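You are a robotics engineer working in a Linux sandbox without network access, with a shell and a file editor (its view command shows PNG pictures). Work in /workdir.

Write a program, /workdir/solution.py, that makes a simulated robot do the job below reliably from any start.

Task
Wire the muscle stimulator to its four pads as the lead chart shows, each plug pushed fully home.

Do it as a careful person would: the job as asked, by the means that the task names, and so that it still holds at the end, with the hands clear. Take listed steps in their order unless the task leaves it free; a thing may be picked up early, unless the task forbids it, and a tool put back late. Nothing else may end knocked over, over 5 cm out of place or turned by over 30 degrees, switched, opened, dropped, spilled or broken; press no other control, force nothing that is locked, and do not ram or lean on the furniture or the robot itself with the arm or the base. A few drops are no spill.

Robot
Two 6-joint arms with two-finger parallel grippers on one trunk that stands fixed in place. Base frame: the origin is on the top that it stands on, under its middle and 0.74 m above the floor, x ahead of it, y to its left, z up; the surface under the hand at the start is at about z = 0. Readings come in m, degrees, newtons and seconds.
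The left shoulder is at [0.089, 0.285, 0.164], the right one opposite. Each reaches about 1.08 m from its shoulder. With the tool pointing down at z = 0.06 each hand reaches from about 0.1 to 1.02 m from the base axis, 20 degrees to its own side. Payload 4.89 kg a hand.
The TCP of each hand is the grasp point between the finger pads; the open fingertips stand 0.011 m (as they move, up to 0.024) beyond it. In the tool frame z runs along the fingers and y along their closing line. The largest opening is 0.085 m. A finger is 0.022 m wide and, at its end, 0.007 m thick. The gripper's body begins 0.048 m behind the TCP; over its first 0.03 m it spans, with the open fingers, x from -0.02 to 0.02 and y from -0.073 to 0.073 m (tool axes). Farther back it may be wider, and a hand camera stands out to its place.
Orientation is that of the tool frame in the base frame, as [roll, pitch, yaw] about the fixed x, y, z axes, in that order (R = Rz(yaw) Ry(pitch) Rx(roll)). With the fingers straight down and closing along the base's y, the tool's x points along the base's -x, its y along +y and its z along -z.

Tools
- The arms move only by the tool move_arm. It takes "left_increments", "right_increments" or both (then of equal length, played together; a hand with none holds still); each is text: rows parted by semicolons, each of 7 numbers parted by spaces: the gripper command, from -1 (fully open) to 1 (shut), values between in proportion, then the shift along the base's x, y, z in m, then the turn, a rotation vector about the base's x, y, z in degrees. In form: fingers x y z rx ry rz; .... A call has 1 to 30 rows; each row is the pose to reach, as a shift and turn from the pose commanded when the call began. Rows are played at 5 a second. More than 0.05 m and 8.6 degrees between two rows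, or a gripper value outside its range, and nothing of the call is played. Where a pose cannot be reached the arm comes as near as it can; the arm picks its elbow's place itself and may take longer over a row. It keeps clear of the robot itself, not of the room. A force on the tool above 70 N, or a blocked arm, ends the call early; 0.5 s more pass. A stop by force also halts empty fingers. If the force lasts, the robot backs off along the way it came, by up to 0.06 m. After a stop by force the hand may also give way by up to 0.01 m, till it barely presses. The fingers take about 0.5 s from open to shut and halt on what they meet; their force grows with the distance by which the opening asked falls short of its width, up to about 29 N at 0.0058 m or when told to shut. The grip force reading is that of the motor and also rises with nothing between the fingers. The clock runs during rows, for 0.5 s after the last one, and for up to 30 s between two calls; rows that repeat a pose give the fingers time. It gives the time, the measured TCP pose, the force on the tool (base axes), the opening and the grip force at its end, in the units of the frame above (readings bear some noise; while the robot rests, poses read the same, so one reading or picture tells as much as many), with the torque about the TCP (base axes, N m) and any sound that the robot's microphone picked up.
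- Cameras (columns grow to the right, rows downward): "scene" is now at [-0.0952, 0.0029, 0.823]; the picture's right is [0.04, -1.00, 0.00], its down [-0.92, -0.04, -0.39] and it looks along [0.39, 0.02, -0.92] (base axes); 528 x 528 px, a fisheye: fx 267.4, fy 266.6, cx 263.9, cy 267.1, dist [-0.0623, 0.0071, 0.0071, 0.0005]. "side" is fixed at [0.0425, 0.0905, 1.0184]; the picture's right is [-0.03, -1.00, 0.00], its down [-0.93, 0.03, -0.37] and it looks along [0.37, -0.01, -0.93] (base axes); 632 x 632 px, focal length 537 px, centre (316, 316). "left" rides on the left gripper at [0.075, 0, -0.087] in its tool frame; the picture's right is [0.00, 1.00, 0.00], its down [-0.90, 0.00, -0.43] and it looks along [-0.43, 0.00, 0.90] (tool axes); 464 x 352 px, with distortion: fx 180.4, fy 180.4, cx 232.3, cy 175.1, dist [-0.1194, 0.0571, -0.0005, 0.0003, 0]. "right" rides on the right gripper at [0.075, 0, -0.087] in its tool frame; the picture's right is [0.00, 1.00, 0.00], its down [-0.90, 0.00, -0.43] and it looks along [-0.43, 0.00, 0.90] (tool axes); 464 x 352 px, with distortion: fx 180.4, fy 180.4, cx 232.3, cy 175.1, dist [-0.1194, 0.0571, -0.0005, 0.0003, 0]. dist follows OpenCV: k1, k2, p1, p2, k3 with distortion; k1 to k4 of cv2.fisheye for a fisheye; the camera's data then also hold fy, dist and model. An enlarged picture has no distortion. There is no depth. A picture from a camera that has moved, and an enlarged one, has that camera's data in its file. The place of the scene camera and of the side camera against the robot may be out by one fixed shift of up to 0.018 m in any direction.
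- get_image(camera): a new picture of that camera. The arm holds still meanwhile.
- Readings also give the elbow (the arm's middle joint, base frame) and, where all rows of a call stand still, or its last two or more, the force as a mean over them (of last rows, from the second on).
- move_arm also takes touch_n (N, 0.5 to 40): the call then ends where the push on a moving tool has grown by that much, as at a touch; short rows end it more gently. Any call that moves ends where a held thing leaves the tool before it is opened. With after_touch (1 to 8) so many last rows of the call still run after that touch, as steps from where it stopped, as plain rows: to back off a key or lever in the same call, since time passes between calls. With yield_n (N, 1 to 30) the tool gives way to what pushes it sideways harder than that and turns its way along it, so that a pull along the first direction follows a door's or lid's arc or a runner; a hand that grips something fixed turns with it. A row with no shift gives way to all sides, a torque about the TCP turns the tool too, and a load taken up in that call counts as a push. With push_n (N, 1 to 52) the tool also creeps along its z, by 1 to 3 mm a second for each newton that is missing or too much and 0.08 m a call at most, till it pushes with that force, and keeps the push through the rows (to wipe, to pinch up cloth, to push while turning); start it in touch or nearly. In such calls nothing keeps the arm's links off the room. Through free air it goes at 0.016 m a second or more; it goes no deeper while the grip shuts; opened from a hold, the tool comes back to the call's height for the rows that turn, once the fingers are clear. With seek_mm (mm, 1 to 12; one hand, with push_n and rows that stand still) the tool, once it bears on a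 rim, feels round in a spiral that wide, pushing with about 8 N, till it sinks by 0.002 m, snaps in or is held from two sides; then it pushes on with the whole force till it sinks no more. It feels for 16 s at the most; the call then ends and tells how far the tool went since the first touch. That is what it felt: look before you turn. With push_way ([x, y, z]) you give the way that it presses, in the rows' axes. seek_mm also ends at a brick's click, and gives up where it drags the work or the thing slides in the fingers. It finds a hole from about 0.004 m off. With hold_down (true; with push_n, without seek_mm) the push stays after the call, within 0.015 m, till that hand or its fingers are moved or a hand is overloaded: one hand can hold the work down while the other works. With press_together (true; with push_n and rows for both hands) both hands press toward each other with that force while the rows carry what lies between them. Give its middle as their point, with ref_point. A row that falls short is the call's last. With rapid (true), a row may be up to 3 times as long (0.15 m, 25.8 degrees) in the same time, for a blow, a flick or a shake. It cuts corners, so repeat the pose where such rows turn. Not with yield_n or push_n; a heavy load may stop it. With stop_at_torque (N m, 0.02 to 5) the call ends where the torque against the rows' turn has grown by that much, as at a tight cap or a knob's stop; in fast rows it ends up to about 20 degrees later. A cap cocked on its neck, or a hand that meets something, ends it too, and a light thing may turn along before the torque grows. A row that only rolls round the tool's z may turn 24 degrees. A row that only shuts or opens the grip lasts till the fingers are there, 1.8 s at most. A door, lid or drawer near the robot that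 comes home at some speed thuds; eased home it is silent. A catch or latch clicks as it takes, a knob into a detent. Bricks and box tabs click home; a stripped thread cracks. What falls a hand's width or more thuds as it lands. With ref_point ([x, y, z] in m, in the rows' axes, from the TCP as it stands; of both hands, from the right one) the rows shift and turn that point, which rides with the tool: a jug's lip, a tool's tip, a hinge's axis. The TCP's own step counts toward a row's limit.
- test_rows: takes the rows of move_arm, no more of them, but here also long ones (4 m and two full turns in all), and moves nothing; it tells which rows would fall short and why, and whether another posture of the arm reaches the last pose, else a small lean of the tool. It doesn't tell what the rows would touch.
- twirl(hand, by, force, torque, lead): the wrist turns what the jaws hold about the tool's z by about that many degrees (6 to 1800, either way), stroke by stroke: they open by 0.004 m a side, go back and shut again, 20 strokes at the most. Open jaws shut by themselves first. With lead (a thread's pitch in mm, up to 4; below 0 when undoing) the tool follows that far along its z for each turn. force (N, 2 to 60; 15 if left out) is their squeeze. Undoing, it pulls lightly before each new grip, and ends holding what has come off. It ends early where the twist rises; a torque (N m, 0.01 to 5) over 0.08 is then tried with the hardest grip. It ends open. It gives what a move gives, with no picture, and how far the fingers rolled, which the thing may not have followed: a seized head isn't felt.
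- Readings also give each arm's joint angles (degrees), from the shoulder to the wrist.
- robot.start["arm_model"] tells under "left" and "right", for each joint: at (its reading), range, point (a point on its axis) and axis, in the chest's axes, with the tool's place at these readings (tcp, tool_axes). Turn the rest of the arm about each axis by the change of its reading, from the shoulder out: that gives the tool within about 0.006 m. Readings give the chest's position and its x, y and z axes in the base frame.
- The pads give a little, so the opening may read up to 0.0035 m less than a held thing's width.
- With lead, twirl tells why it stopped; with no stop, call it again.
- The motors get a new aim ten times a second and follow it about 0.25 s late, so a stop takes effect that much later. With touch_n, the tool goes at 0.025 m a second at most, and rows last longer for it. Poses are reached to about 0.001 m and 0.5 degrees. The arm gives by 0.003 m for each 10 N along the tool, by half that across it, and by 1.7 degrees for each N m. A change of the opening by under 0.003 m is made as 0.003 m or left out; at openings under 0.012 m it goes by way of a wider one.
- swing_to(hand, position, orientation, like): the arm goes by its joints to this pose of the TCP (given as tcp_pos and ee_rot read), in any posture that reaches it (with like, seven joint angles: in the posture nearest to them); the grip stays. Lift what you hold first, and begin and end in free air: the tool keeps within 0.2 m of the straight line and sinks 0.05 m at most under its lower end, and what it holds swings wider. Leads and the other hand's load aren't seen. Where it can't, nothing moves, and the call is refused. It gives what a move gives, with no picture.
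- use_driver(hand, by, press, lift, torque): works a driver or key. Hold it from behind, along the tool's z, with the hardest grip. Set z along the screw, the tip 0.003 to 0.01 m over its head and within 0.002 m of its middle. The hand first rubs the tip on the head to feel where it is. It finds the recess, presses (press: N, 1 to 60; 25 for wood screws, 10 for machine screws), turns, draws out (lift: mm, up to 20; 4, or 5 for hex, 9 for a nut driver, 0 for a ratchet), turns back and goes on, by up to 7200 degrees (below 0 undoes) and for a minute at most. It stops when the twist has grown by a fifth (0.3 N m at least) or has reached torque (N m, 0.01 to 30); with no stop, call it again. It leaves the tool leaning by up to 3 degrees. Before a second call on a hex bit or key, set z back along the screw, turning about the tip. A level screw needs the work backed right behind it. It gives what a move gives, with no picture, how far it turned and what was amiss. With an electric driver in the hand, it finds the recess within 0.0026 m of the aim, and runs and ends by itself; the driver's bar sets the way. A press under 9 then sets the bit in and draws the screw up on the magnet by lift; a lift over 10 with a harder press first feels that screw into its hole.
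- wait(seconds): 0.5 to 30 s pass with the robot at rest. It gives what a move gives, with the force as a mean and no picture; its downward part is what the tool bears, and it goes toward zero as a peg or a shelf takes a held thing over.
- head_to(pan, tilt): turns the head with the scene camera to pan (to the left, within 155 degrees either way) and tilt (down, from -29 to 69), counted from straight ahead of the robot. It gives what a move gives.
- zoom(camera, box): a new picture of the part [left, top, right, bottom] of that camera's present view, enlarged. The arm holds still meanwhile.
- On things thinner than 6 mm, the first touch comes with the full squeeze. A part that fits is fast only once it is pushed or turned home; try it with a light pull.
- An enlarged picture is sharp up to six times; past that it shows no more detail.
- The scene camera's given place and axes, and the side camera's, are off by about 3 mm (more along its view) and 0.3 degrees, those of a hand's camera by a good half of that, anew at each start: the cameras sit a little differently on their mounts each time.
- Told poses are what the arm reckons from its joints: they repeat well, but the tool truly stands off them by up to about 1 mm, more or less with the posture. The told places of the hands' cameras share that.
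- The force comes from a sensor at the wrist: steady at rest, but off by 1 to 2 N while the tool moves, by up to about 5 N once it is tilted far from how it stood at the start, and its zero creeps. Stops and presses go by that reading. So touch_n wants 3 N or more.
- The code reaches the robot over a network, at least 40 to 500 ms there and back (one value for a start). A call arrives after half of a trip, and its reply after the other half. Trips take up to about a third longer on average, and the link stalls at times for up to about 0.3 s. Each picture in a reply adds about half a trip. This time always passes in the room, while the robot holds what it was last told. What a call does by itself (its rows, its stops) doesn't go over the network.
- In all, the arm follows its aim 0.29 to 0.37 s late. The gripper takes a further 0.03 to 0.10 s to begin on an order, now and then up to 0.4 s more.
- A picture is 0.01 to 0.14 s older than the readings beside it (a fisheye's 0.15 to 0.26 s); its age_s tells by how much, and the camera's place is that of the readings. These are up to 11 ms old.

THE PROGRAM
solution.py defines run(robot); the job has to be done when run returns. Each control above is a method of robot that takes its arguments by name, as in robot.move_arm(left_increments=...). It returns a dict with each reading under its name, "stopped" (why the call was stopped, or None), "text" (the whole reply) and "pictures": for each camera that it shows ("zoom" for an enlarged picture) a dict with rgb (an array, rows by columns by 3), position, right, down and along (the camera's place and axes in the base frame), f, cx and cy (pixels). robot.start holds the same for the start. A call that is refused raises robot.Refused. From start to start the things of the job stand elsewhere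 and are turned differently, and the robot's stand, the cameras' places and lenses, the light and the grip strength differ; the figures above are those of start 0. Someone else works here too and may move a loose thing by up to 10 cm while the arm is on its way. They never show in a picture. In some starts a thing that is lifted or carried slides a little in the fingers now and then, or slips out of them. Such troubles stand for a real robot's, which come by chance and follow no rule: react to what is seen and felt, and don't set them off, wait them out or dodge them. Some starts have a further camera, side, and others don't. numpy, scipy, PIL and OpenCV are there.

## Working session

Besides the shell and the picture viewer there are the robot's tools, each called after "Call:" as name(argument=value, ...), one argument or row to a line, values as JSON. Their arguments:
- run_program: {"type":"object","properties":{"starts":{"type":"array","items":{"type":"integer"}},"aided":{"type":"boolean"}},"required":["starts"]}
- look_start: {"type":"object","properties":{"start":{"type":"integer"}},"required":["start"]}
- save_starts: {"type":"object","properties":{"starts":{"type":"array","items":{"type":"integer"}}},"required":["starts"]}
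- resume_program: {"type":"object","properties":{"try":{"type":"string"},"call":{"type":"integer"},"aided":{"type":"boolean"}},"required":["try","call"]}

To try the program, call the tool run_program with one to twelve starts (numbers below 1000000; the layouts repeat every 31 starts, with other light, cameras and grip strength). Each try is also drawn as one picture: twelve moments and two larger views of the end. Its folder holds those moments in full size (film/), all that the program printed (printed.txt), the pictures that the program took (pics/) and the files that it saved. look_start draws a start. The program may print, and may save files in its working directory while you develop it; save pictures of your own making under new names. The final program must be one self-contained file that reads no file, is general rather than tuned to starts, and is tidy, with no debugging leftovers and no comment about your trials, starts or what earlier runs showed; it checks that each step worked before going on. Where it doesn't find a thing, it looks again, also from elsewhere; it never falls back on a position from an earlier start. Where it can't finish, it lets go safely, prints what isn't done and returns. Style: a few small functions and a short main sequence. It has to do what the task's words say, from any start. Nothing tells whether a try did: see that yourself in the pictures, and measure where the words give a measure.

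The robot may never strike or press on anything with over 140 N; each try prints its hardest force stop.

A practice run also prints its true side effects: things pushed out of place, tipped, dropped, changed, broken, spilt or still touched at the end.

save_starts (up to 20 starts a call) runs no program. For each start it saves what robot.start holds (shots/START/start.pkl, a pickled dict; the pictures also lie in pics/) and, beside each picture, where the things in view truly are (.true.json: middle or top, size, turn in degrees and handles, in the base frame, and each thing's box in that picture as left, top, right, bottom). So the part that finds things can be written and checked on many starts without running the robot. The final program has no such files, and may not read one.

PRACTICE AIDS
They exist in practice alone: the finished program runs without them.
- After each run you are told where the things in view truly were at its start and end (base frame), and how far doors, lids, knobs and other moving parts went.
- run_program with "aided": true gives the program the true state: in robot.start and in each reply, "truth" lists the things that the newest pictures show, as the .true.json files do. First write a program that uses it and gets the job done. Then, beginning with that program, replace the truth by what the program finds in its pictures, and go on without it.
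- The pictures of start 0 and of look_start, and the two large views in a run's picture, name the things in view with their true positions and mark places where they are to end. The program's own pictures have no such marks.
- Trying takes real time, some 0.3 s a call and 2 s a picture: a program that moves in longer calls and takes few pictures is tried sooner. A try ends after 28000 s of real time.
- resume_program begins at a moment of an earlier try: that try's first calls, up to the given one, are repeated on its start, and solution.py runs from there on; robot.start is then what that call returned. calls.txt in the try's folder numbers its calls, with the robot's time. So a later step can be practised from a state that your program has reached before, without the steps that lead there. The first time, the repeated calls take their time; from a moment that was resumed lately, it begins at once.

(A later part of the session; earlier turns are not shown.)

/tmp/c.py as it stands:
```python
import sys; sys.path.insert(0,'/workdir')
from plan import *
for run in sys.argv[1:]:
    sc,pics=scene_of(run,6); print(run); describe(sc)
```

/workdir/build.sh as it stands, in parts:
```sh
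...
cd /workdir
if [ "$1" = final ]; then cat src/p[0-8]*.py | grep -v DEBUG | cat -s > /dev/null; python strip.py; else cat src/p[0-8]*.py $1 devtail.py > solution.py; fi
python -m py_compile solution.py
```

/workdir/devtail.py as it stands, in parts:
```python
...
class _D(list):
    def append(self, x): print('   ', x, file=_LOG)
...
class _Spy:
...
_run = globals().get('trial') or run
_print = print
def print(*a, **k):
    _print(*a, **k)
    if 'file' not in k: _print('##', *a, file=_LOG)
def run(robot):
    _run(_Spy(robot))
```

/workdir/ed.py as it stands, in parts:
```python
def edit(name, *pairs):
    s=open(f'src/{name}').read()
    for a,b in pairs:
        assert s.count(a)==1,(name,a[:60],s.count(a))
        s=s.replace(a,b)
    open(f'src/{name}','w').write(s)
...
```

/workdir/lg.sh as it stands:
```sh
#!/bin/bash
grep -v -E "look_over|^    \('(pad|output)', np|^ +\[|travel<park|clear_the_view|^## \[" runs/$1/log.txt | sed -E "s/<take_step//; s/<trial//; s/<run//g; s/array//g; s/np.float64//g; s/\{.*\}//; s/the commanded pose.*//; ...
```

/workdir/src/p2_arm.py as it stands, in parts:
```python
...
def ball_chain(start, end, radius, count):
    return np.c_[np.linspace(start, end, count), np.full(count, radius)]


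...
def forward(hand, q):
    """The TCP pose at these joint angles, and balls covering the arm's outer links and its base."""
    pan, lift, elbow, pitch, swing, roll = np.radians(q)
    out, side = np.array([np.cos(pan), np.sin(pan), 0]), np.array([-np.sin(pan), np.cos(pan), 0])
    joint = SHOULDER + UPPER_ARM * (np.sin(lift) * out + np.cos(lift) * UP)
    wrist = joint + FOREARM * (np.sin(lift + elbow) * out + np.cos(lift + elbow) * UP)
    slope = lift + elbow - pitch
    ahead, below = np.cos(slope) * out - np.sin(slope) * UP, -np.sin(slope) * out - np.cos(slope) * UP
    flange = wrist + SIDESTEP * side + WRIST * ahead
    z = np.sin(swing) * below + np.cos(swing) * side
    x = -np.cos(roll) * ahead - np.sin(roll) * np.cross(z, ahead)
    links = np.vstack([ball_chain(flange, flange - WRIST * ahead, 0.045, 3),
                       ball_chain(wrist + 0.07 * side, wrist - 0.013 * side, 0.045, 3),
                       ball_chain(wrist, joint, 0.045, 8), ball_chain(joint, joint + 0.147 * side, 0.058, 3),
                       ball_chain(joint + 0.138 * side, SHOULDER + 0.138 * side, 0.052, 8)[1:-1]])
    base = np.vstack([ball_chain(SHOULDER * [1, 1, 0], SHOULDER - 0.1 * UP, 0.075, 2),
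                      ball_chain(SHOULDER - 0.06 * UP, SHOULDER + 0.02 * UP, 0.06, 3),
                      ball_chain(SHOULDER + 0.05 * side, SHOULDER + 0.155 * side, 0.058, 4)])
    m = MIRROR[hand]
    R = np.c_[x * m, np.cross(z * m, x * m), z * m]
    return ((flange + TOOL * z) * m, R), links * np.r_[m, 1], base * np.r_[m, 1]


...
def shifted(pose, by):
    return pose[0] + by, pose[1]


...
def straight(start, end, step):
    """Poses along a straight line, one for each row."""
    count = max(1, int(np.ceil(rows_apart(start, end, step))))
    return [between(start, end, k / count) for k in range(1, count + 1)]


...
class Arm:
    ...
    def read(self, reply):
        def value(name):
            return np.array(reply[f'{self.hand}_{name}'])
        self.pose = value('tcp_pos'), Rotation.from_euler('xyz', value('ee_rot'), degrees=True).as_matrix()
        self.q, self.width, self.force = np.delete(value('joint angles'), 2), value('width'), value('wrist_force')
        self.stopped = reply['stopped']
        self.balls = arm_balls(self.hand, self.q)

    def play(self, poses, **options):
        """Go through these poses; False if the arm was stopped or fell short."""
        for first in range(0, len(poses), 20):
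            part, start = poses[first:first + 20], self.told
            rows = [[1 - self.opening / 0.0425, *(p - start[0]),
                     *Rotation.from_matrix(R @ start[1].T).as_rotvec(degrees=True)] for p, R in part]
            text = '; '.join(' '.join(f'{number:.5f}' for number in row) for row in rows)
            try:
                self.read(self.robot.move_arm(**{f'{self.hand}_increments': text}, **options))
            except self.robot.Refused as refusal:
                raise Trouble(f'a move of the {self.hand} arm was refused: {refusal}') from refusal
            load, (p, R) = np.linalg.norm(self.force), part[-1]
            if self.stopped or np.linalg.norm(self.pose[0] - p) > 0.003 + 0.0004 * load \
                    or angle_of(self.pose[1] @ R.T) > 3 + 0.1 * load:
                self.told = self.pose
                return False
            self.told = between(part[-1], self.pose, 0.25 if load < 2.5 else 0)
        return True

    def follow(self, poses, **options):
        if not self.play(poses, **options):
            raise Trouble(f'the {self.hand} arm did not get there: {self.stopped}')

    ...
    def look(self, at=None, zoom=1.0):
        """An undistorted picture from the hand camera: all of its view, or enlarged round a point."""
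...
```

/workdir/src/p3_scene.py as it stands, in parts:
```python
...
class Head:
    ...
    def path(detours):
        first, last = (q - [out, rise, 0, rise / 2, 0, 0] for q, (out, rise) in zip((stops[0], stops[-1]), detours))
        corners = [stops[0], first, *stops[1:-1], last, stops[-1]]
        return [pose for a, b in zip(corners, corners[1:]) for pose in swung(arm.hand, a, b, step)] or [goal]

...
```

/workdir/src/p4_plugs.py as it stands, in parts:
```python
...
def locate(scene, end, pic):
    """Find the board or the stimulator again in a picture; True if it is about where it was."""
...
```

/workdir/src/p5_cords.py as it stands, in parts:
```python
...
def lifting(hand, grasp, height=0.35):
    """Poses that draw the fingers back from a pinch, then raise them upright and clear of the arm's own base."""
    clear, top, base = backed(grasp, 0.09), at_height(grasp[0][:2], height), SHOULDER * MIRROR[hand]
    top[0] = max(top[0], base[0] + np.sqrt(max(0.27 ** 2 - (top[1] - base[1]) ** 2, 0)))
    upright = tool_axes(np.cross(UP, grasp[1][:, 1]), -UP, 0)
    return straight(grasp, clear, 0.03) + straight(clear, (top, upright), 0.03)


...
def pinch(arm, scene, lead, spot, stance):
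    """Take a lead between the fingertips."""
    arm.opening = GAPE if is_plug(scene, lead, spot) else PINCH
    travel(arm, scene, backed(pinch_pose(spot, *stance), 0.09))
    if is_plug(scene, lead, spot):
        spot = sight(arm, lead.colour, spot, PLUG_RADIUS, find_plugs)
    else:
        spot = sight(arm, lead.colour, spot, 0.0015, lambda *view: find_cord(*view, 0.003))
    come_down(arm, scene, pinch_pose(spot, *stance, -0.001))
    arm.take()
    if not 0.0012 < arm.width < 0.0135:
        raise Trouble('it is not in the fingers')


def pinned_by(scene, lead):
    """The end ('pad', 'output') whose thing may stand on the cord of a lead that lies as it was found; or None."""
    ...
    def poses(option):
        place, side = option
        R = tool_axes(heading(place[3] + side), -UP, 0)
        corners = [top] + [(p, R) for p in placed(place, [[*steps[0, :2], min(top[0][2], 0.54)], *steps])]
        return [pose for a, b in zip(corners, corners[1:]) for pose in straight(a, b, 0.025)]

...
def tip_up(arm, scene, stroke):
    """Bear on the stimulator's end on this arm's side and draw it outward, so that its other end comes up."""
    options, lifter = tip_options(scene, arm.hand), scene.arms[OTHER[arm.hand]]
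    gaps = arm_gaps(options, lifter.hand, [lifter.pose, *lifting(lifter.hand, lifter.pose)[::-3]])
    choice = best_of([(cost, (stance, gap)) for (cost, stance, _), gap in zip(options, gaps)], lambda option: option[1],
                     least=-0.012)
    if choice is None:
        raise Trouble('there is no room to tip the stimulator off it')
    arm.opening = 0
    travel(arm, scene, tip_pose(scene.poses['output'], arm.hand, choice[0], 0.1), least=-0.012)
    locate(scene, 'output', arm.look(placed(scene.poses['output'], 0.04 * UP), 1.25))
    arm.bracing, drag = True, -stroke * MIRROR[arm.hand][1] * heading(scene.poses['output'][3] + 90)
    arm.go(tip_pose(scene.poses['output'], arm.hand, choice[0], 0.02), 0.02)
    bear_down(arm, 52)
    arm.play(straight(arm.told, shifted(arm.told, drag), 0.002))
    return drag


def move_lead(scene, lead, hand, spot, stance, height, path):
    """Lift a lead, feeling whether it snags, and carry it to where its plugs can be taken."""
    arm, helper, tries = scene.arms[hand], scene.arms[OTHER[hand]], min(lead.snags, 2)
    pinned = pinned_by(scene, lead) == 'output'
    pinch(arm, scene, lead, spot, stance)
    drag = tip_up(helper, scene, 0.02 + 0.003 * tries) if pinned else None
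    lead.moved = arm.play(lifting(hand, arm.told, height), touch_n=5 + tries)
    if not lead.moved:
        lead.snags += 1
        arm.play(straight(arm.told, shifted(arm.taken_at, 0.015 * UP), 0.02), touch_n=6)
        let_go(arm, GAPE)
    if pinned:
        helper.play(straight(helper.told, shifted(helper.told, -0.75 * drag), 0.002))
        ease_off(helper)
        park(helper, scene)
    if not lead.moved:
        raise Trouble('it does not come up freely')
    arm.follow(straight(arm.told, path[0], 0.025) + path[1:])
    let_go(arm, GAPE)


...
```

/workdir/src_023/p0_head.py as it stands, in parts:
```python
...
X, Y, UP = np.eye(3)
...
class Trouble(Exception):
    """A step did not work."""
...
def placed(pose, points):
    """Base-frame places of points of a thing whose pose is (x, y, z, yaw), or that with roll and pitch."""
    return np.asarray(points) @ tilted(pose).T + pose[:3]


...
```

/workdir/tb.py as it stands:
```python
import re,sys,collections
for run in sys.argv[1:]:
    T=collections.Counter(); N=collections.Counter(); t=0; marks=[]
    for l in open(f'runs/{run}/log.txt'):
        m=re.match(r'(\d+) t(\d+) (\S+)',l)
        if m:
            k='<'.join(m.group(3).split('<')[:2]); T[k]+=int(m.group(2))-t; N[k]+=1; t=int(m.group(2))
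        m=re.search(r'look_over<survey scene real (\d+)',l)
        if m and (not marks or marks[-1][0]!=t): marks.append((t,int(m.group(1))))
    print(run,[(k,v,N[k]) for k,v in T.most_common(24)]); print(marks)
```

```bash
cd /workdir && python - <<'E'
from ed import *
edit('p2_arm.py',("ball_chain(joint, joint + 0.147 * side, 0.058, 3)","ball_chain(joint, joint + 0.147 * side, (0.058, 0.07, 0.097), 3)"),
('''    def play(self, poses, **options):
        """Go through these poses; False if the arm was stopped or fell short."""
        for first in range(0, len(poses), 20):
            part, start = poses[first:first + 20], self.told
''','''    def play(self, poses, at_once=20, **options):
        """Go through these poses, so many in each call; False if the arm was stopped or fell short."""
        for first in range(0, len(poses), at_once):
            part, start = poses[first:first + at_once], self.told
'''))
edit('p5_cords.py',
("    locate(scene, 'output', arm.look(placed(scene.poses['output'], 0.04 * UP), 1.25))\n","    with suppress(Trouble):  # The other hand may hide it.\n        locate(scene, 'output', arm.look(placed(scene.poses['output'], 0.04 * UP), 1.25))\n"),
("""    lead.moved = arm.play(lifting(hand, arm.told, height), touch_n=5 + tries)
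    if not lead.moved:
""","""    free = arm.play(lifting(hand, arm.told, height), 6, touch_n=5 + tries)
    if not free:
"""),
("""    if not lead.moved:
        raise Trouble('it does not come up freely')
    arm.follow(straight(arm.told, path[0], 0.025) + path[1:])
""","""    if not free:
        raise Trouble('it does not come up freely')
    arm.follow(straight(arm.told, path[0], 0.025) + path[1:])
    lead.moved = True
"""),
("""        raise Trouble('it is not in the fingers')

""","""        raise Trouble('it is not in the fingers')
    arm.play([shifted(arm.told, 0.005 * UP)])

"""))
s=open('devtail.py').read()
s=s.replace("""    if 'file' not in k: _print('##', *a, file=_LOG)
""","""    if 'file' not in k:
        _print('##', *a, file=_LOG); _N.append(1)
        if len(_N) > 14 and _run is _real: raise SystemExit
_N, _real = [], run
""")
s=s.replace("    _run(_Spy(robot))","    with suppress(SystemExit): _run(_Spy(robot))")
open('devtail.py','w').write(s)
E
./build.sh; python /tmp/c.py 027_start14 027_start6
```

```text
027_start14
   [0.27, 0.2, 3.0] [0.33, 0.44, 3.0] order ['g', 'r', 'y', 'b']
   slide right 0.018 [0.05, 0.77, -0.64] 0.008
   red pinned(pad) move_lead right [0.16, 0.18] (0, 0) hang 0.07 land [0.12, 0.04, 90.0] 0 3.8s
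   blu plug_in right lean 48 0.5s
   yel pinned(output) move_lead left [0.2, 0.66] (0, -20) hang 0.05 land [0.16, -0.06, -90.0] 180 9.1s
   gre pinned(output) move_lead left [0.24, 0.53] (20, 20) hang 0.06 land [0.14, -0.04, 15.0] 180 2.0s
027_start6
   [0.24, 0.26, 3.0] [0.29, 0.49, -3.0] order ['g', 'r', 'b', 'y']
   slide left 0.033 [0.05, -0.77, -0.64] 0.005
   red plug_in left lean 42 0.7s
   blu move_lead left [0.4, -0.08] (0, 0) hang 0.25 land [0.38, 0.04, -30.0] 90 0.8s
   yel its output is out of reach 0.5s
   gre pinned(output) move_lead left [0.26, 0.64] (20, 0) hang 0.08 land [0.36, 0.06, -15.0] -45 2.8s
```

Call:
run_program(
  starts=[14,6,1,8],
  aided=true,
)

```text
start 14: the program ran to its end; ended at 1696 s after 810 calls; force stops 0; side effects: none; picture: runs/028_start14/film.png
truly, at the start (base frame, m): red lead middle [0.239, 0.173, 0.013]; red plug middle [0.121, 0.124, 0.006], turned -58.0 degrees; red plug middle [0.146, 0.085, 0.006], turned -58.0 degrees; blue lead middle [0.401, -0.006, 0.002]; blue plug middle [0.253, -0.025, 0.006], turned -74.0 degrees; blue plug middle [0.266, -0.069, 0.006], turned -74.0 degrees; yellow lead middle [0.278, 0.602, 0.002]; yellow plug middle [0.151, 0.68, 0.006], turned -113.0 degrees; yellow plug middle [0.133, 0.637, 0.006], turned -113.0 degrees; green lead middle [0.289, 0.464, 0.002]; green plug middle [0.185, 0.571, 0.006], turned -127.0 degrees; green plug middle [0.158, 0.535, 0.006], turned -127.0 degrees; lead chart middle [0.487, 0.278, 0.089], turned -83.0 degrees; clear tube middle [0.345, -0.175, 0.064], turned 180.0 degrees; pad board middle [0.272, 0.195, 0.014], turned -87.0 degrees; muscle stimulator middle [0.332, 0.441, 0.038], turned -88.0 degrees
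truly, at the end (base frame, m): red lead middle [0.236, 0.318, 0.039]; red plug middle [0.264, 0.479, 0.006], turned -109.0 degrees; red plug middle [0.228, 0.238, 0.04], turned 148.0 degrees; blue lead middle [0.282, 0.299, 0.045]; blue plug middle [0.279, 0.453, 0.036], turned 96.0 degrees; blue plug middle [0.309, 0.154, 0.043], turned 96.0 degrees; yellow lead middle [0.248, 0.255, 0.032]; yellow plug middle [0.234, 0.149, 0.04], turned 72.0 degrees; yellow plug middle [0.284, 0.409, 0.036], turned 96.0 degrees; green lead middle [0.27, 0.366, 0.023]; green plug middle [0.302, 0.244, 0.04], turned -20.0 degrees; green plug middle [0.288, 0.365, 0.036], turned 97.0 degrees
green lead: there is no free place for it
red lead: there is no room to put its plug in
red lead: there is no room to put its plug in
red lead: something lies in the way of the fingers
red lead: there is no room for the hand
red lead: it is not in the fingers
red lead: it is not in the fingers
red lead: there is no room for the hand
red lead: there is no room for the hand
red lead: there is no room for the hand
red lead: it is not in the fingers
red lead: there is no room to hold the stimulator
red lead: there is no free place for it
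no lead can be worked on
red lead: there is no free place for it

start 6: the program ran to its end; ended at 1226 s after 563 calls; force stops 0; side effects: stim blue lead a is still touched; picture: runs/028_start6/film.png
truly, at the start (base frame, m): red lead middle [0.207, 0.025, 0.002]; red plug middle [0.103, 0.129, 0.006], turned -122.0 degrees; red plug middle [0.072, 0.095, 0.006], turned -129.0 degrees; blue lead middle [0.305, -0.044, 0.003]; blue plug middle [0.16, 0.007, 0.006], turned -99.0 degrees; blue plug middle [0.159, -0.041, 0.006], turned -107.0 degrees; yellow lead middle [0.459, 0.841, 0.002]; yellow plug middle [0.309, 0.837, 0.006], turned -80.0 degrees; yellow plug middle [0.318, 0.792, 0.006], turned -80.0 degrees; green lead middle [0.326, 0.636, 0.002]; green plug middle [0.187, 0.659, 0.006], turned -106.0 degrees; green plug middle [0.175, 0.616, 0.006], turned -106.0 degrees; lead chart middle [0.491, 0.314, 0.089], turned -83.0 degrees; clear tube middle [0.295, -0.125, 0.064], turned 180.0 degrees; clear tube middle [0.295, -0.185, 0.064], turned 180.0 degrees; pad board middle [0.243, 0.255, 0.014], turned -87.0 degrees
truly, at the end (base frame, m): red lead middle [0.25, 0.423, 0.058]; red plug middle [0.204, 0.298, 0.04], turned 39.0 degrees; red plug middle [0.256, 0.56, 0.035], turned 85.0 degrees; blue lead middle [0.224, 0.39, 0.045]; blue plug middle [0.251, 0.516, 0.035], turned -97.0 degrees; blue plug middle [0.282, 0.212, 0.04], turned 1.0 degrees; yellow lead middle [0.306, 0.12, 0.04]; yellow plug middle [0.208, 0.208, 0.04], turned -50.0 degrees; yellow plug middle [0.261, 0.009, 0.006], turned -75.0 degrees; green lead middle [0.509, 0.026, 0.009]; green plug middle [0.482, 0.024, 0.007], turned -175.0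 degrees; green plug middle [0.47, -0.001, 0.006], turned -118.0 degrees; muscle stimulator middle [0.324, 0.489, 0.037], turned -94.0 degrees; pad board middle [0.243, 0.255, 0.014], turned -87.0 degrees; lead chart middle [0.491, 0.314, 0.089], turned -83.0 degrees
green lead: the left arm did not get there: stopped in row 7 (left hand): the held thing left the tool; the commanded pose is now the measured one
red lead: the left arm has no clear way there
red lead: there is no room to hold the stimulator
red lead: there is no room to hold the stimulator
blue lead: there is no room to put its plug in
blue lead: there is no room to put its plug in
blue lead: there is no room to hold the stimulator
green lead: something lies in the way of the fingers
green lead: something lies in the way of the fingers
yellow lead: the left arm did not get there: stopped in row 5 (left hand): the held thing left the tool; the commanded pose is now the measured one
yellow lead: there is no room to put its plug in
yellow lead: there is no room to put its plug in
blue lead: there is no room to hold the stimulator
blue lead: there is no room to hold the stimulator
blue lead: there is no room to hold the stimulator

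start 1: the program ran to its end; ended at 802 s after 402 calls; force stops 0; side effects: none; picture: runs/028_start1/film.png
truly, at the start (base frame, m): red lead middle [0.443, 0.006, 0.002]; red plug middle [0.294, 0.0, 0.006], turned -79.0 degrees; red plug middle [0.303, -0.045, 0.006], turned -79.0 degrees; blue lead middle [0.286, -0.086, 0.002]; blue plug middle [0.136, -0.079, 0.006], turned -84.0 degrees; blue plug middle [0.142, -0.125, 0.006], turned -84.0 degrees; yellow lead middle [0.248, 0.668, 0.002]; yellow plug middle [0.109, 0.613, 0.006], turned -60.0 degrees; yellow plug middle [0.133, 0.573, 0.006], turned -60.0 degrees; green lead middle [0.379, 0.563, 0.002]; green plug middle [0.238, 0.594, 0.006], turned -102.0 degrees; green plug middle [0.228, 0.55, 0.006], turned -102.0 degrees; pad board middle [0.329, 0.163, 0.014], turned -85.0 degrees; lead chart middle [0.548, 0.214, 0.089], turned -82.0 degrees; clear tube middle [0.345, -0.225, 0.064], turned 180.0 degrees; muscle stimulator middle [0.368, 0.42, 0.037], turned -80.0 degrees
truly, at the end (base frame, m): red lead middle [0.236, 0.304, 0.026]; red plug middle [0.291, 0.472, 0.036], turned 100.0 degrees; red plug middle [0.288, 0.204, 0.04], turned 143.0 degrees; blue lead middle [0.35, 0.277, 0.066]; blue plug middle [0.37, 0.121, 0.04], turned 175.0 degrees; blue plug middle [0.299, 0.428, 0.036], turned -80.0 degrees; yellow lead middle [0.262, 0.204, 0.031]; yellow plug middle [0.297, 0.115, 0.04], turned -8.0 degrees; yellow plug middle [0.307, 0.385, 0.036], turned -80.0 degrees; green lead middle [0.291, 0.26, 0.025]; green plug middle [0.315, 0.342, 0.036], turned -80.0 degrees; green plug middle [0.362, 0.211, 0.04], turned -36.0 degrees

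start 8: the program ran to its end; ended at 1108 s after 459 calls; force stops 0; side effects: none; picture: runs/028_start8/film.png
truly, at the start (base frame, m): red lead middle [0.275, 0.02, 0.002]; red plug middle [0.145, 0.093, 0.006], turned -110.0 degrees; red plug middle [0.129, 0.05, 0.006], turned -110.0 degrees; blue lead middle [0.506, -0.187, 0.002]; blue plug middle [0.374, -0.117, 0.006], turned -109.0 degrees; blue plug middle [0.359, -0.16, 0.006], turned -109.0 degrees; yellow lead middle [0.443, 0.604, 0.004]; yellow plug middle [0.314, 0.679, 0.006], turned -106.0 degrees; yellow plug middle [0.298, 0.636, 0.006], turned -105.0 degrees; green lead middle [0.324, 0.595, 0.003]; green plug middle [0.177, 0.573, 0.006], turned -73.0 degrees; green plug middle [0.19, 0.528, 0.006], turned -72.0 degrees; pad board middle [0.34, 0.156, 0.015], turned -91.0 degrees; clear tube middle [0.345, -0.225, 0.064], turned 180.0 degrees; lead chart middle [0.612, 0.179, 0.089], turned -84.0 degrees; clear tube middle [0.345, -0.285, 0.064], turned 180.0 degrees
truly, at the end (base frame, m): red lead middle [0.199, 0.327, 0.035]; red plug middle [0.24, 0.164, 0.04], turned 66.0 degrees; red plug middle [0.316, 0.464, 0.036], turned -89.0 degrees; blue lead middle [0.31, 0.259, 0.033]; blue plug middle [0.338, 0.101, 0.04], turned -158.0 degrees; blue plug middle [0.318, 0.42, 0.036], turned -87.0 degrees; yellow lead middle [0.227, 0.202, 0.029]; yellow plug middle [0.32, 0.376, 0.036], turned 93.0 degrees; yellow plug middle [0.268, 0.078, 0.04], turned 5.0 degrees; green lead middle [0.353, 0.262, 0.051]; green plug middle [0.311, 0.187, 0.04], turned -76.0 degrees; green plug middle [0.322, 0.333, 0.036], turned 92.0 degrees
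red lead: there is no free place for it
red lead: there is no free place for it
red lead: there is no free place for it
red lead: there is no free place for it
red lead: there is no free place for it
red lead: there is no free place for it
red lead: there is no free place for it
red lead: there is no free place for it
```

```bash
cd /workdir; for s in 1 8 14 6; do echo == $s; python tb.py 028_start$s | tail -1; grep -E "'work'|##|'seat'|'pushed'|'landing'" runs/028_start$s/log.txt | sed -E "s/array//g; s/np.float64//g; s/ +/ /g" | cut -c1-150 | awk '/seat/{printf "%s", $0; s=1; next} {if(s)print ""; s=0; print}' | sed -E "s/\('seat', '(.)[a-z]*',/\1/g" > /tmp/s$s.txt; done; cat /tmp/s1.txt /tmp/s8.txt
```

```text
== 1
[(18, 19), (37, 34), (133, 176), (180, 259), (246, 378), (306, 504), (362, 582), (409, 657), (492, 875), (541, 967), (627, 1081), (694, 1156), (734, 1215), (801, 1299)]
== 8
[(17, 18), (35, 33), (92, 123), (148, 203), (186, 273), (268, 434), (340, 552), (446, 734), (530, 933), (606, 1050), (706, 1185), (836, 1383), (923, 1531), (963, 1586), (1041, 1680), (1106, 1765)]
== 14
[(15, 17), (36, 34), (69, 67), (175, 235), (220, 328), (302, 503), (344, 552), (416, 645), (464, 740), (496, 792), (528, 849), (575, 947), (596, 975), (729, 1154), (781, 1221), (866, 1311), (915, 1373), (950, 1406), (1040, 1526), (1086, 1579), (1107, 1597), (1135, 1621), (1163, 1648), (1178, 1665), (1224, 1719), (1246, 1741), (1273, 1767), (1338, 1873), (1434, 2059), (1468, 2111), (1508, 2166), (1548, 2222), (1588, 2276), (1628, 2330), (1694, 2422)]
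== 6
[(18, 20), (41, 38), (80, 69), (142, 141), (195, 208), (226, 254), (274, 342), (310, 381), (369, 516), (428, 598), (476, 664), (507, 719), (537, 773), (580, 879), (640, 991), (711, 1083), (778, 1167), (804, 1190), (830, 1211), (899, 1317), (959, 1388), (1015, 1455), (1069, 1516), (1101, 1544), (1133, 1571), (1168, 1598), (1204, 1626)]
 ('landing', (([ 0.12, 0.16, 0. , -60. ]), 180), (0.04324149073175672))
 ('work', 'green', ['pad', 'output'], 'move_lead', ([ 0.279, 0.586, 0. , 170. ]), '')
 ('work', 'green', ['pad', 'output'], 'plug_in', ([ 0.2025, 0.184 , 0. , 90. ]), ('left', 48))
 ('pushed', 17.0, ([ 2.9948, -0.2996, -1.1553]))
 g 0.63, -0.7, 0.63)
 ('work', 'green', ['output'], 'plug_in', ([ 0.0855, 0.1195, 0. , 210. ]), ('right', 7))
 ('pushed', 13.8, ([-0.1515, 0.3521, 1.6886]))
 g 0.62, -1.0, 0.62) g 0.89, -0.7, 0.89)
 ('landing', (([ 0.14, 0.24, 0. , -75. ]), -90), 0.25)
 ('work', 'red', ['pad', 'output'], 'move_lead', ([ 0.549 , 0.0205, 0. , 90. ]), '')
 g 0.62, -0.7, 0.62) g 0.89, -1.0, 0.89)
 ('landing', (([ 0.14, 0.24, 0. , -75. ]), -90), (0.24221277420302328))
 ('work', 'red', ['pad', 'output'], 'move_lead', ([ 0.2145, -0.002 , 0. , 90. ]), '')
 g 0.64, -0.5, 0.64) g 0.89, -1.0, 0.89)
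 ('work', 'red', ['pad', 'output'], 'plug_in', ([ 0.147 , 0.2365, 0. , 100. ]), ('left', 48))
 ('pushed', 15.9, ([ 1.9042, -0.2136, -1.3373]))
 r 0.75, -0.7, 0.75) g 0.71, -0.5, 0.71) g 0.89, -0.7, 0.89)
 ('work', 'red', ['output'], 'plug_in', ([ 0.1035, 0.1705, 0. , 150. ]), ('right', 7))
 ('pushed', 6.1, ([-7.8925, -0.0297, 0.9272]))
 ('pushed', 13.7, ([-0.2984, 0.106 , 1.7562]))
 r 0.6, -1.0, 0.6) g 0.65, -0.2, 0.65) r 0.9, -0.7, 0.9) g 0.89, -1.0, 0.89)
 ('work', 'blue', ['pad', 'output'], 'plug_in', ([ 0.138, -0.08 , 0. , 190. ]), ('left', 48))
 ('pushed', 10.3, ([-3.7073, 0.3435, 0.3898]))
 ('pushed', 16.0, ([1.9707, 0.1123, 0.1158]))
 r 0.61, -1.0, 0.61) b 0.83, 0.0, 0.83) g 0.67, -0.2, 0.67) r 0.9, -0.7, 0.9) g 0.89, -1.0, 0.89)
 ('work', 'blue', ['output'], 'plug_in', ([ 0.1605, -0.131 , 0. , 220. ]), ('left', -5))
 ('pushed', 14.2, ([ 0.2061, -0.0811, 1.5082]))
 r 0.61, -1.0, 0.61) b 0.82, 0.0, 0.82) g 0.68, -0.2, 0.68) r 0.88, -0.7, 0.88) b 0.91, -0.7, 0.91) g 0.9, -1.0, 0.9)
 ('landing', (([ 0.14, -0.06, 0. , 0. ]), -90), (0.20115665537088256))
 ('work', 'yellow', ['pad', 'output'], 'move_lead', ([ 0.342, 0.697, 0. , 50. ]), '')
 r 0.62, -1.0, 0.62) b 0.82, 0.0, 0.82) g 0.68, -0.2, 0.68) r 0.89, -0.7, 0.89) b 0.91, -0.7, 0.91) g 0.89, -1.0, 0.89)
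 ('work', 'yellow', ['pad', 'output'], 'plug_in', ([ 0.186, -0.038, 0. , 170. ]), ('left', 48))
 ('pushed', 19.2, ([5.185 , 0.3743, 0.4285]))
 r 0.6, -1.0, 0.6) b 0.82, 0.0, 0.82) y 0.79, 0.0, 0.79) g 0.76, -0.7, 0.76) r 0.87, -0.7, 0.87) b 0.92, -0.7, 0.92) g 0.9, -1.0, 0.9)
 ('work', 'yellow', ['output'], 'plug_in', ([ 0.237, -0.02 , 0. , 210. ]), ('right', 7))
 ('pushed', 14.9, ([0.9057, 0.2784, 1.476 ]))
 r 0.62, -1.0, 0.62) b 0.8, 0.0, 0.8) y 0.63, 0.3, 0.63) g 0.76, -0.5, 0.76) r 0.88, -0.7, 0.88) b 0.91, -0.7, 0.91) y 0.66, -0.5, 0.66) g 0.87, -1.2, 0.87) ('landing', (([ 0.24, -0.04, 0. , 0. ]), 180), (0.036784098484059204))
 ('work', 'red', ['pad', 'output'], 'move_lead', ([ 0.1785, 0.076 , 0. , 160. ]), '')
 ('landing', (([ 0.2 , -0.02, 0. , -15. ]), 90), (0.1667559302844982))
 ('work', 'red', ['pad', 'output'], 'move_lead', ([ 0.4095, -0.0155, 0. , 160. ]), '')
 ('work', 'red', ['pad', 'output'], 'plug_in', ([ 0.5295, -0.0455, 0. , 70. ]), ('left', 42))
 ('pushed', 15.7, ([ 1.6614, -0.1466, 0.9295]))
 r 0.61, -1.0, 0.61)
## red lead: there is no free place for it
 ('landing', (([ 0.16, -0.02, 0. , 0. ]), 90), (0.24990902702232892))
 ('work', 'blue', ['pad', 'output'], 'move_lead', ([ 0.6075, -0.206 , 0. , 130. ]), '')
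 r 0.61, -1.0, 0.61)
## red lead: there is no free place for it
 ('work', 'blue', ['pad', 'output'], 'plug_in', ([ 0.2325, 0.0025, 0. , 230. ]), ('left', 48))
 ('pushed', 13.8, ([-0.2291, 0.4903, -1.3335]))
 r 0.62, -1.2, 0.62) b 0.77, -0.2, 0.77)
## red lead: there is no free place for it
 ('work', 'blue', ['output'], 'plug_in', ([ 0.165 , -0.0425, 0. , 200. ]), ('left', -5))
 ('pushed', 13.4, ([-0.6071, -0.2354, 1.1735]))
 r 0.62, -1.0, 0.62) b 0.79, -0.5, 0.79) b 0.87, -0.7, 0.87)
## red lead: there is no free place for it
 ('landing', (([ 0.12, -0.06, 0. , 0. ]), 90), (0.24372622070671005))
 ('work', 'yellow', ['pad', 'output'], 'move_lead', ([ 0.519, 0.541, 0. , 170. ]), '')
 r 0.64, -1.0, 0.64) b 0.78, -0.5, 0.78) b 0.88, -0.7, 0.88)
## red lead: there is no free place for it
 ('work', 'yellow', ['pad', 'output'], 'plug_in', ([ 0.1755, -0.029 , 0. , 190. ]), ('left', 48))
 ('pushed', 14.5, ([ 0.4948, 0.202 , -0.5434]))
 r 0.59, -1.0, 0.59) b 0.73, -0.5, 0.73) y 0.84, -0.2, 0.84) b 0.88, -0.7, 0.88)
## red lead: there is no free place for it
 ('work', 'yellow', ['output'], 'plug_in', ([ 0.138 , -0.1385, 0. , 230. ]), ('right', 7))
 ('pushed', 11.4, ([-2.6036, -0.2313, 0.5519]))
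 ('pushed', 13.6, ([-0.4118, 0.2251, 0.498 ]))
 r 0.58, -1.0, 0.58) b 0.75, -0.5, 0.75) y 0.84, -0.2, 0.84) b 0.89, -0.7, 0.89) y 0.82, -0.5, 0.82)
## red lead: there is no free place for it
 ('landing', (([ 0.34, -0.04, 0. , -15. ]), -45), (0.05413123663930915))
 ('work', 'green', ['pad', 'output'], 'move_lead', ([ 0.2475, 0.553 , 0. , 10. ]), '')
 r 0.58, -1.0, 0.58) b 0.74, -0.5, 0.74) y 0.84, -0.2, 0.84) b 0.89, -0.7, 0.89) y 0.8, -0.5, 0.8)
## red lead: there is no free place for it
 ('work', 'green', ['pad', 'output'], 'plug_in', ([ 0.3255, -0.0515, 0. , 160. ]), ('right', 42))
 ('pushed', 12.2, ([-1.8085, -0.2883, -1.5462]))
 ('pushed', 12.8, ([-1.2431, 0.7329, -1.5998]))
 ('pushed', 12.9, ([-1.0809, 1.1763, -1.4004]))
 r 0.75, -0.5, 0.75) b 0.75, -0.5, 0.75) y 0.85, -0.2, 0.85) g 0.83, -0.7, 0.83) b 0.88, -0.7, 0.88) y 0.81, -0.5, 0.81)
 ('landing', (([ 0.22, -0.02, 0. , 0. ]), 180), (0.07925906888173744))
 ('work', 'red', ['output'], 'move_lead', ([ 0.306, 0.28 , 0. , 90. ]), '')
 r 0.37, -1.7, 0.37) b 0.77, 0.0, 0.77) y 0.79, 0.0, 0.79) g 0.76, -0.2, 0.76) b 0.88, -0.7, 0.88) y 0.81, -0.5, 0.81)
 ('work', 'red', ['output'], 'plug_in', ([ 0.288 , -0.0245, 0. , 350. ]), ('right', 7))
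 ('pushed', 9.8, ([-4.2 , -0.1445, -0.8161]))
 ('pushed', 14.5, ([ 0.4953, -0.2865, -1.9688]))
 r 0.79, -0.5, 0.79) b 0.75, -0.2, 0.75) y 0.79, -0.2, 0.79) g 0.76, -0.2, 0.76) r 0.85, -0.5, 0.85) b 0.89, -0.7, 0.89) y 0.82, -0.5, 0.82)
 ('work', 'green', ['output'], 'plug_in', ([ 0.408, -0.005, 0. , 190. ]), ('right', 7))
 ('pushed', 13.5, ([-0.4515, -0.2977, 1.068 ]))
 r 0.76, 0.0, 0.76) b 0.75, -0.2, 0.75) y 0.77, -0.2, 0.77) g 0.8, -0.7, 0.8) r 0.85, -0.5, 0.85) b 0.89, -0.7, 0.89) y 0.81, -0.5, 0.81) g 0.89, -0.7, 0.89)
```

View /workdir/runs/028_start8/film.png

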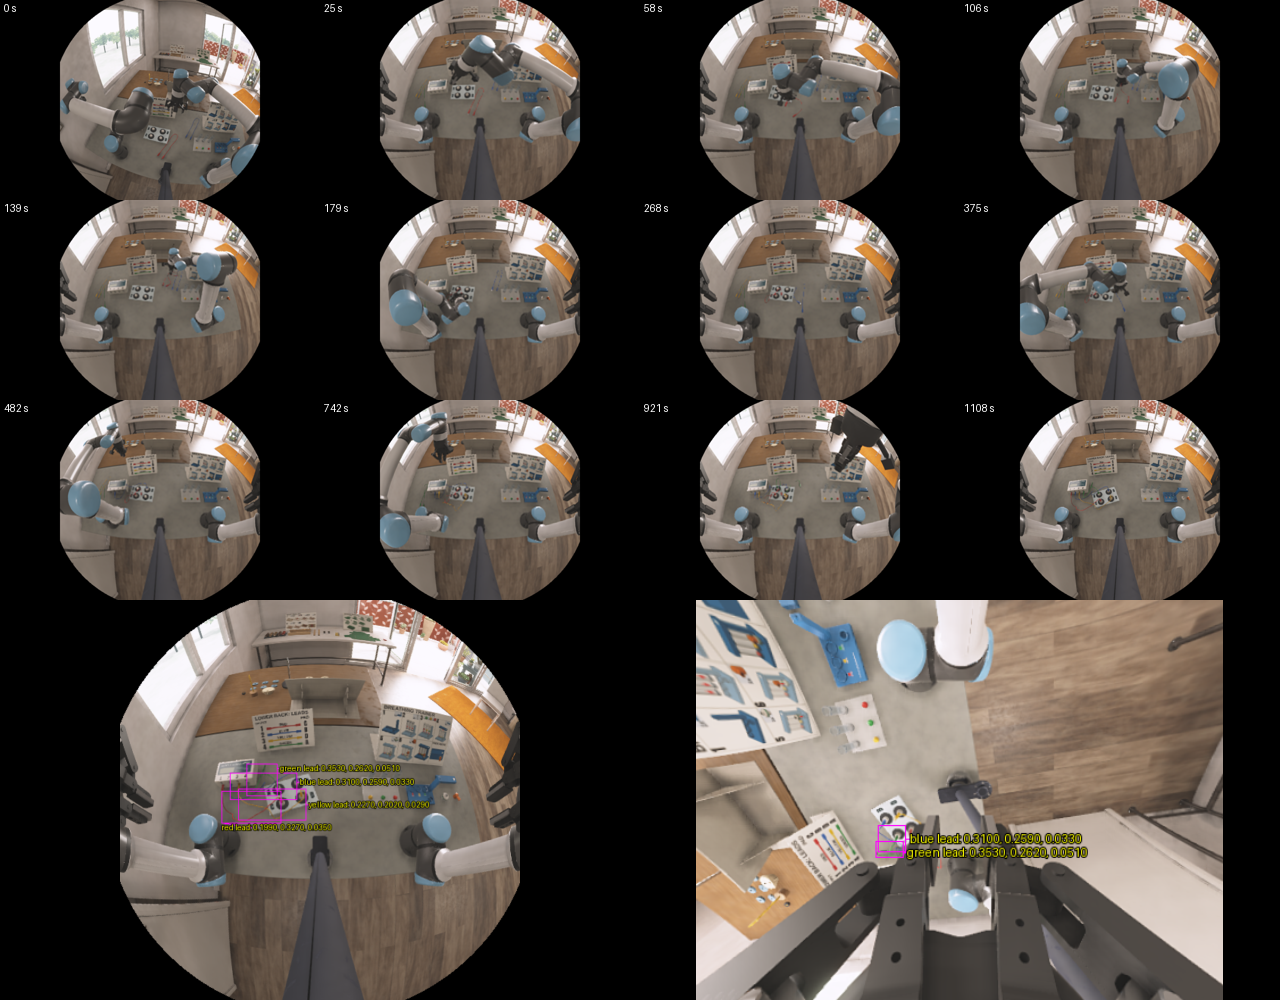

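```bash
cd /workdir && ./lg.sh 028_start8 170 | awk '/0.306, 0.28 , 0./||/0.306,  0.28/{f=1} f' | head -40 | grep -v -E "'plug'|'hold'|grip<|real [0-9]|come_down"; grep -n "'flat'" runs/028_start8/log.txt | grep -E "0\.(2|3)[0-9]*, +0\.1" | tail -8
```

```text
    ('pinch', 'left', ([ 0.306,  0.28 ,  0.   , 90.   ]), (0, 20), ([0.237, 0.319]), None)
    ('landing', (([ 0.22, -0.02,  0.  ,  0.  ]), 180), (0.07925906888173744))
    ('work', 'red', ['output'], 'move_lead', ([ 0.306,  0.28 ,  0.   , 90.   ]), '')
359 t932 travel<pinch<move_lead l [0.3055 0.251  0.1105] [180, -20, 90] F [1.1, -0.5, -0.4] w 0.0204 0.0   
364 t937 pinch<move_lead l [0.3033 0.2921 0.0316] [-180, -20, 87] F [1.0, 0.1, -1.2] w 0.0024 27.2   
365 t945 move_lead l [0.302  0.2767 0.2025] [180, -10, 87] F [0.5, -0.1, -0.6] w 0.0024 28.1   
366 t949 move_lead l [0.3034 0.292  0.2887] [180, 0, 87] F [0.6, 0.1, -0.8] w 0.0024 28.0   
367 t953 move_lead l [ 0.2204 -0.0201  0.1438] [-180, 0, -180] F [0.5, 0.3, -0.1] w 0.0024 28.1   
368 t956 move_lead l [ 0.3192 -0.02    0.0331] [-180, 0, -180] F [0.1, 0.3, 0.2] w 0.0019 27.7   
370 t958 let_go<move_lead l [ 0.3197 -0.0199  0.1342] [-180, 0, -180] F [0.7, 0.5, -0.6] w 0.0264 0.1   
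    ('flat', (0.64), ([ 0.2894,  0.1279, -0.0004, 18.0902,  0.1393, -0.0583]))
    ('seat', 'red', 0.37, -1.7, 0.37)
    ('seat', 'blue', 0.77, 0.0, 0.77)
    ('seat', 'yellow', 0.79, 0.0, 0.79)
    ('seat', 'green', 0.76, -0.2, 0.76)
    ('flat', (1.0), ([ 0.383 ,  0.3959,  0.0022,  3.1911, -0.1517, -0.0512]))
    ('seat', 'blue', 0.88, -0.7, 0.88)
    ('seat', 'yellow', 0.81, -0.5, 0.81)
    ('work', 'red', ['output'], 'plug_in', ([  0.288 ,  -0.0245,   0.    , 350.    ]), ('right', 7))
377 t971 travel<pick_plug<plug_in r [ 0.2649 -0.0053  0.1417] [-179, -7, -14] F [0.7, 0.6, 0.0] w 0.0256 0.1   
378 t972 travel<pick_plug<plug_in r [ 0.2694 -0.0209  0.1145] [-180, -7, -10] F [0.7, 0.2, 0.1] w 0.0256 0.0   
384 t977 pick_plug<plug_in r [ 0.2797 -0.0184  0.1051] [-180, -7, -10] F [0.6, 0.4, -0.4] w 0.012 27.8   
386 t982 travel<carry<plug_in r [0.3276 0.3584 0.2508] [-150, -5, 0] F [2.3, -0.2, 0.2] w 0.012 28.1   
387 t984 travel<carry<plug_in r [0.3417 0.4143 0.1803] [-150, -5, 0] F [1.6, 0.1, -0.6] w 0.012 28.0   
416:    ('flat', np.float64(0.73), array([ 0.3284,  0.1603,  0.0001, -7.1923,  0.0446, -0.0388]))
470:    ('flat', np.float64(0.74), array([ 0.3284,  0.1603,  0.0001, -7.1822,  0.0628, -0.0288]))
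497:    ('flat', np.float64(0.61), array([ 0.3264,  0.1653, -0.0004, -7.6859,  0.0488,  0.0964]))
500:    ('flat', np.float64(0.54), array([ 0.3264,  0.1654, -0.0001, -7.5234,  0.2241,  0.0878]))
537:    ('flat', np.float64(0.61), array([ 0.3291,  0.1614, -0.0005, -7.0638,  0.0777, -0.0444]))
568:    ('flat', np.float64(0.64), array([ 0.2894,  0.1279, -0.0004, 18.0902,  0.1393, -0.0583]))
638:    ('flat', np.float64(0.66), array([ 0.2894,  0.1279, -0.0003, 18.0734,  0.1115, -0.0204]))
695:    ('flat', np.float64(0.68), array([ 0.2894,  0.1279, -0.0004, 18.0634,  0.093 , -0.056 ]))
```

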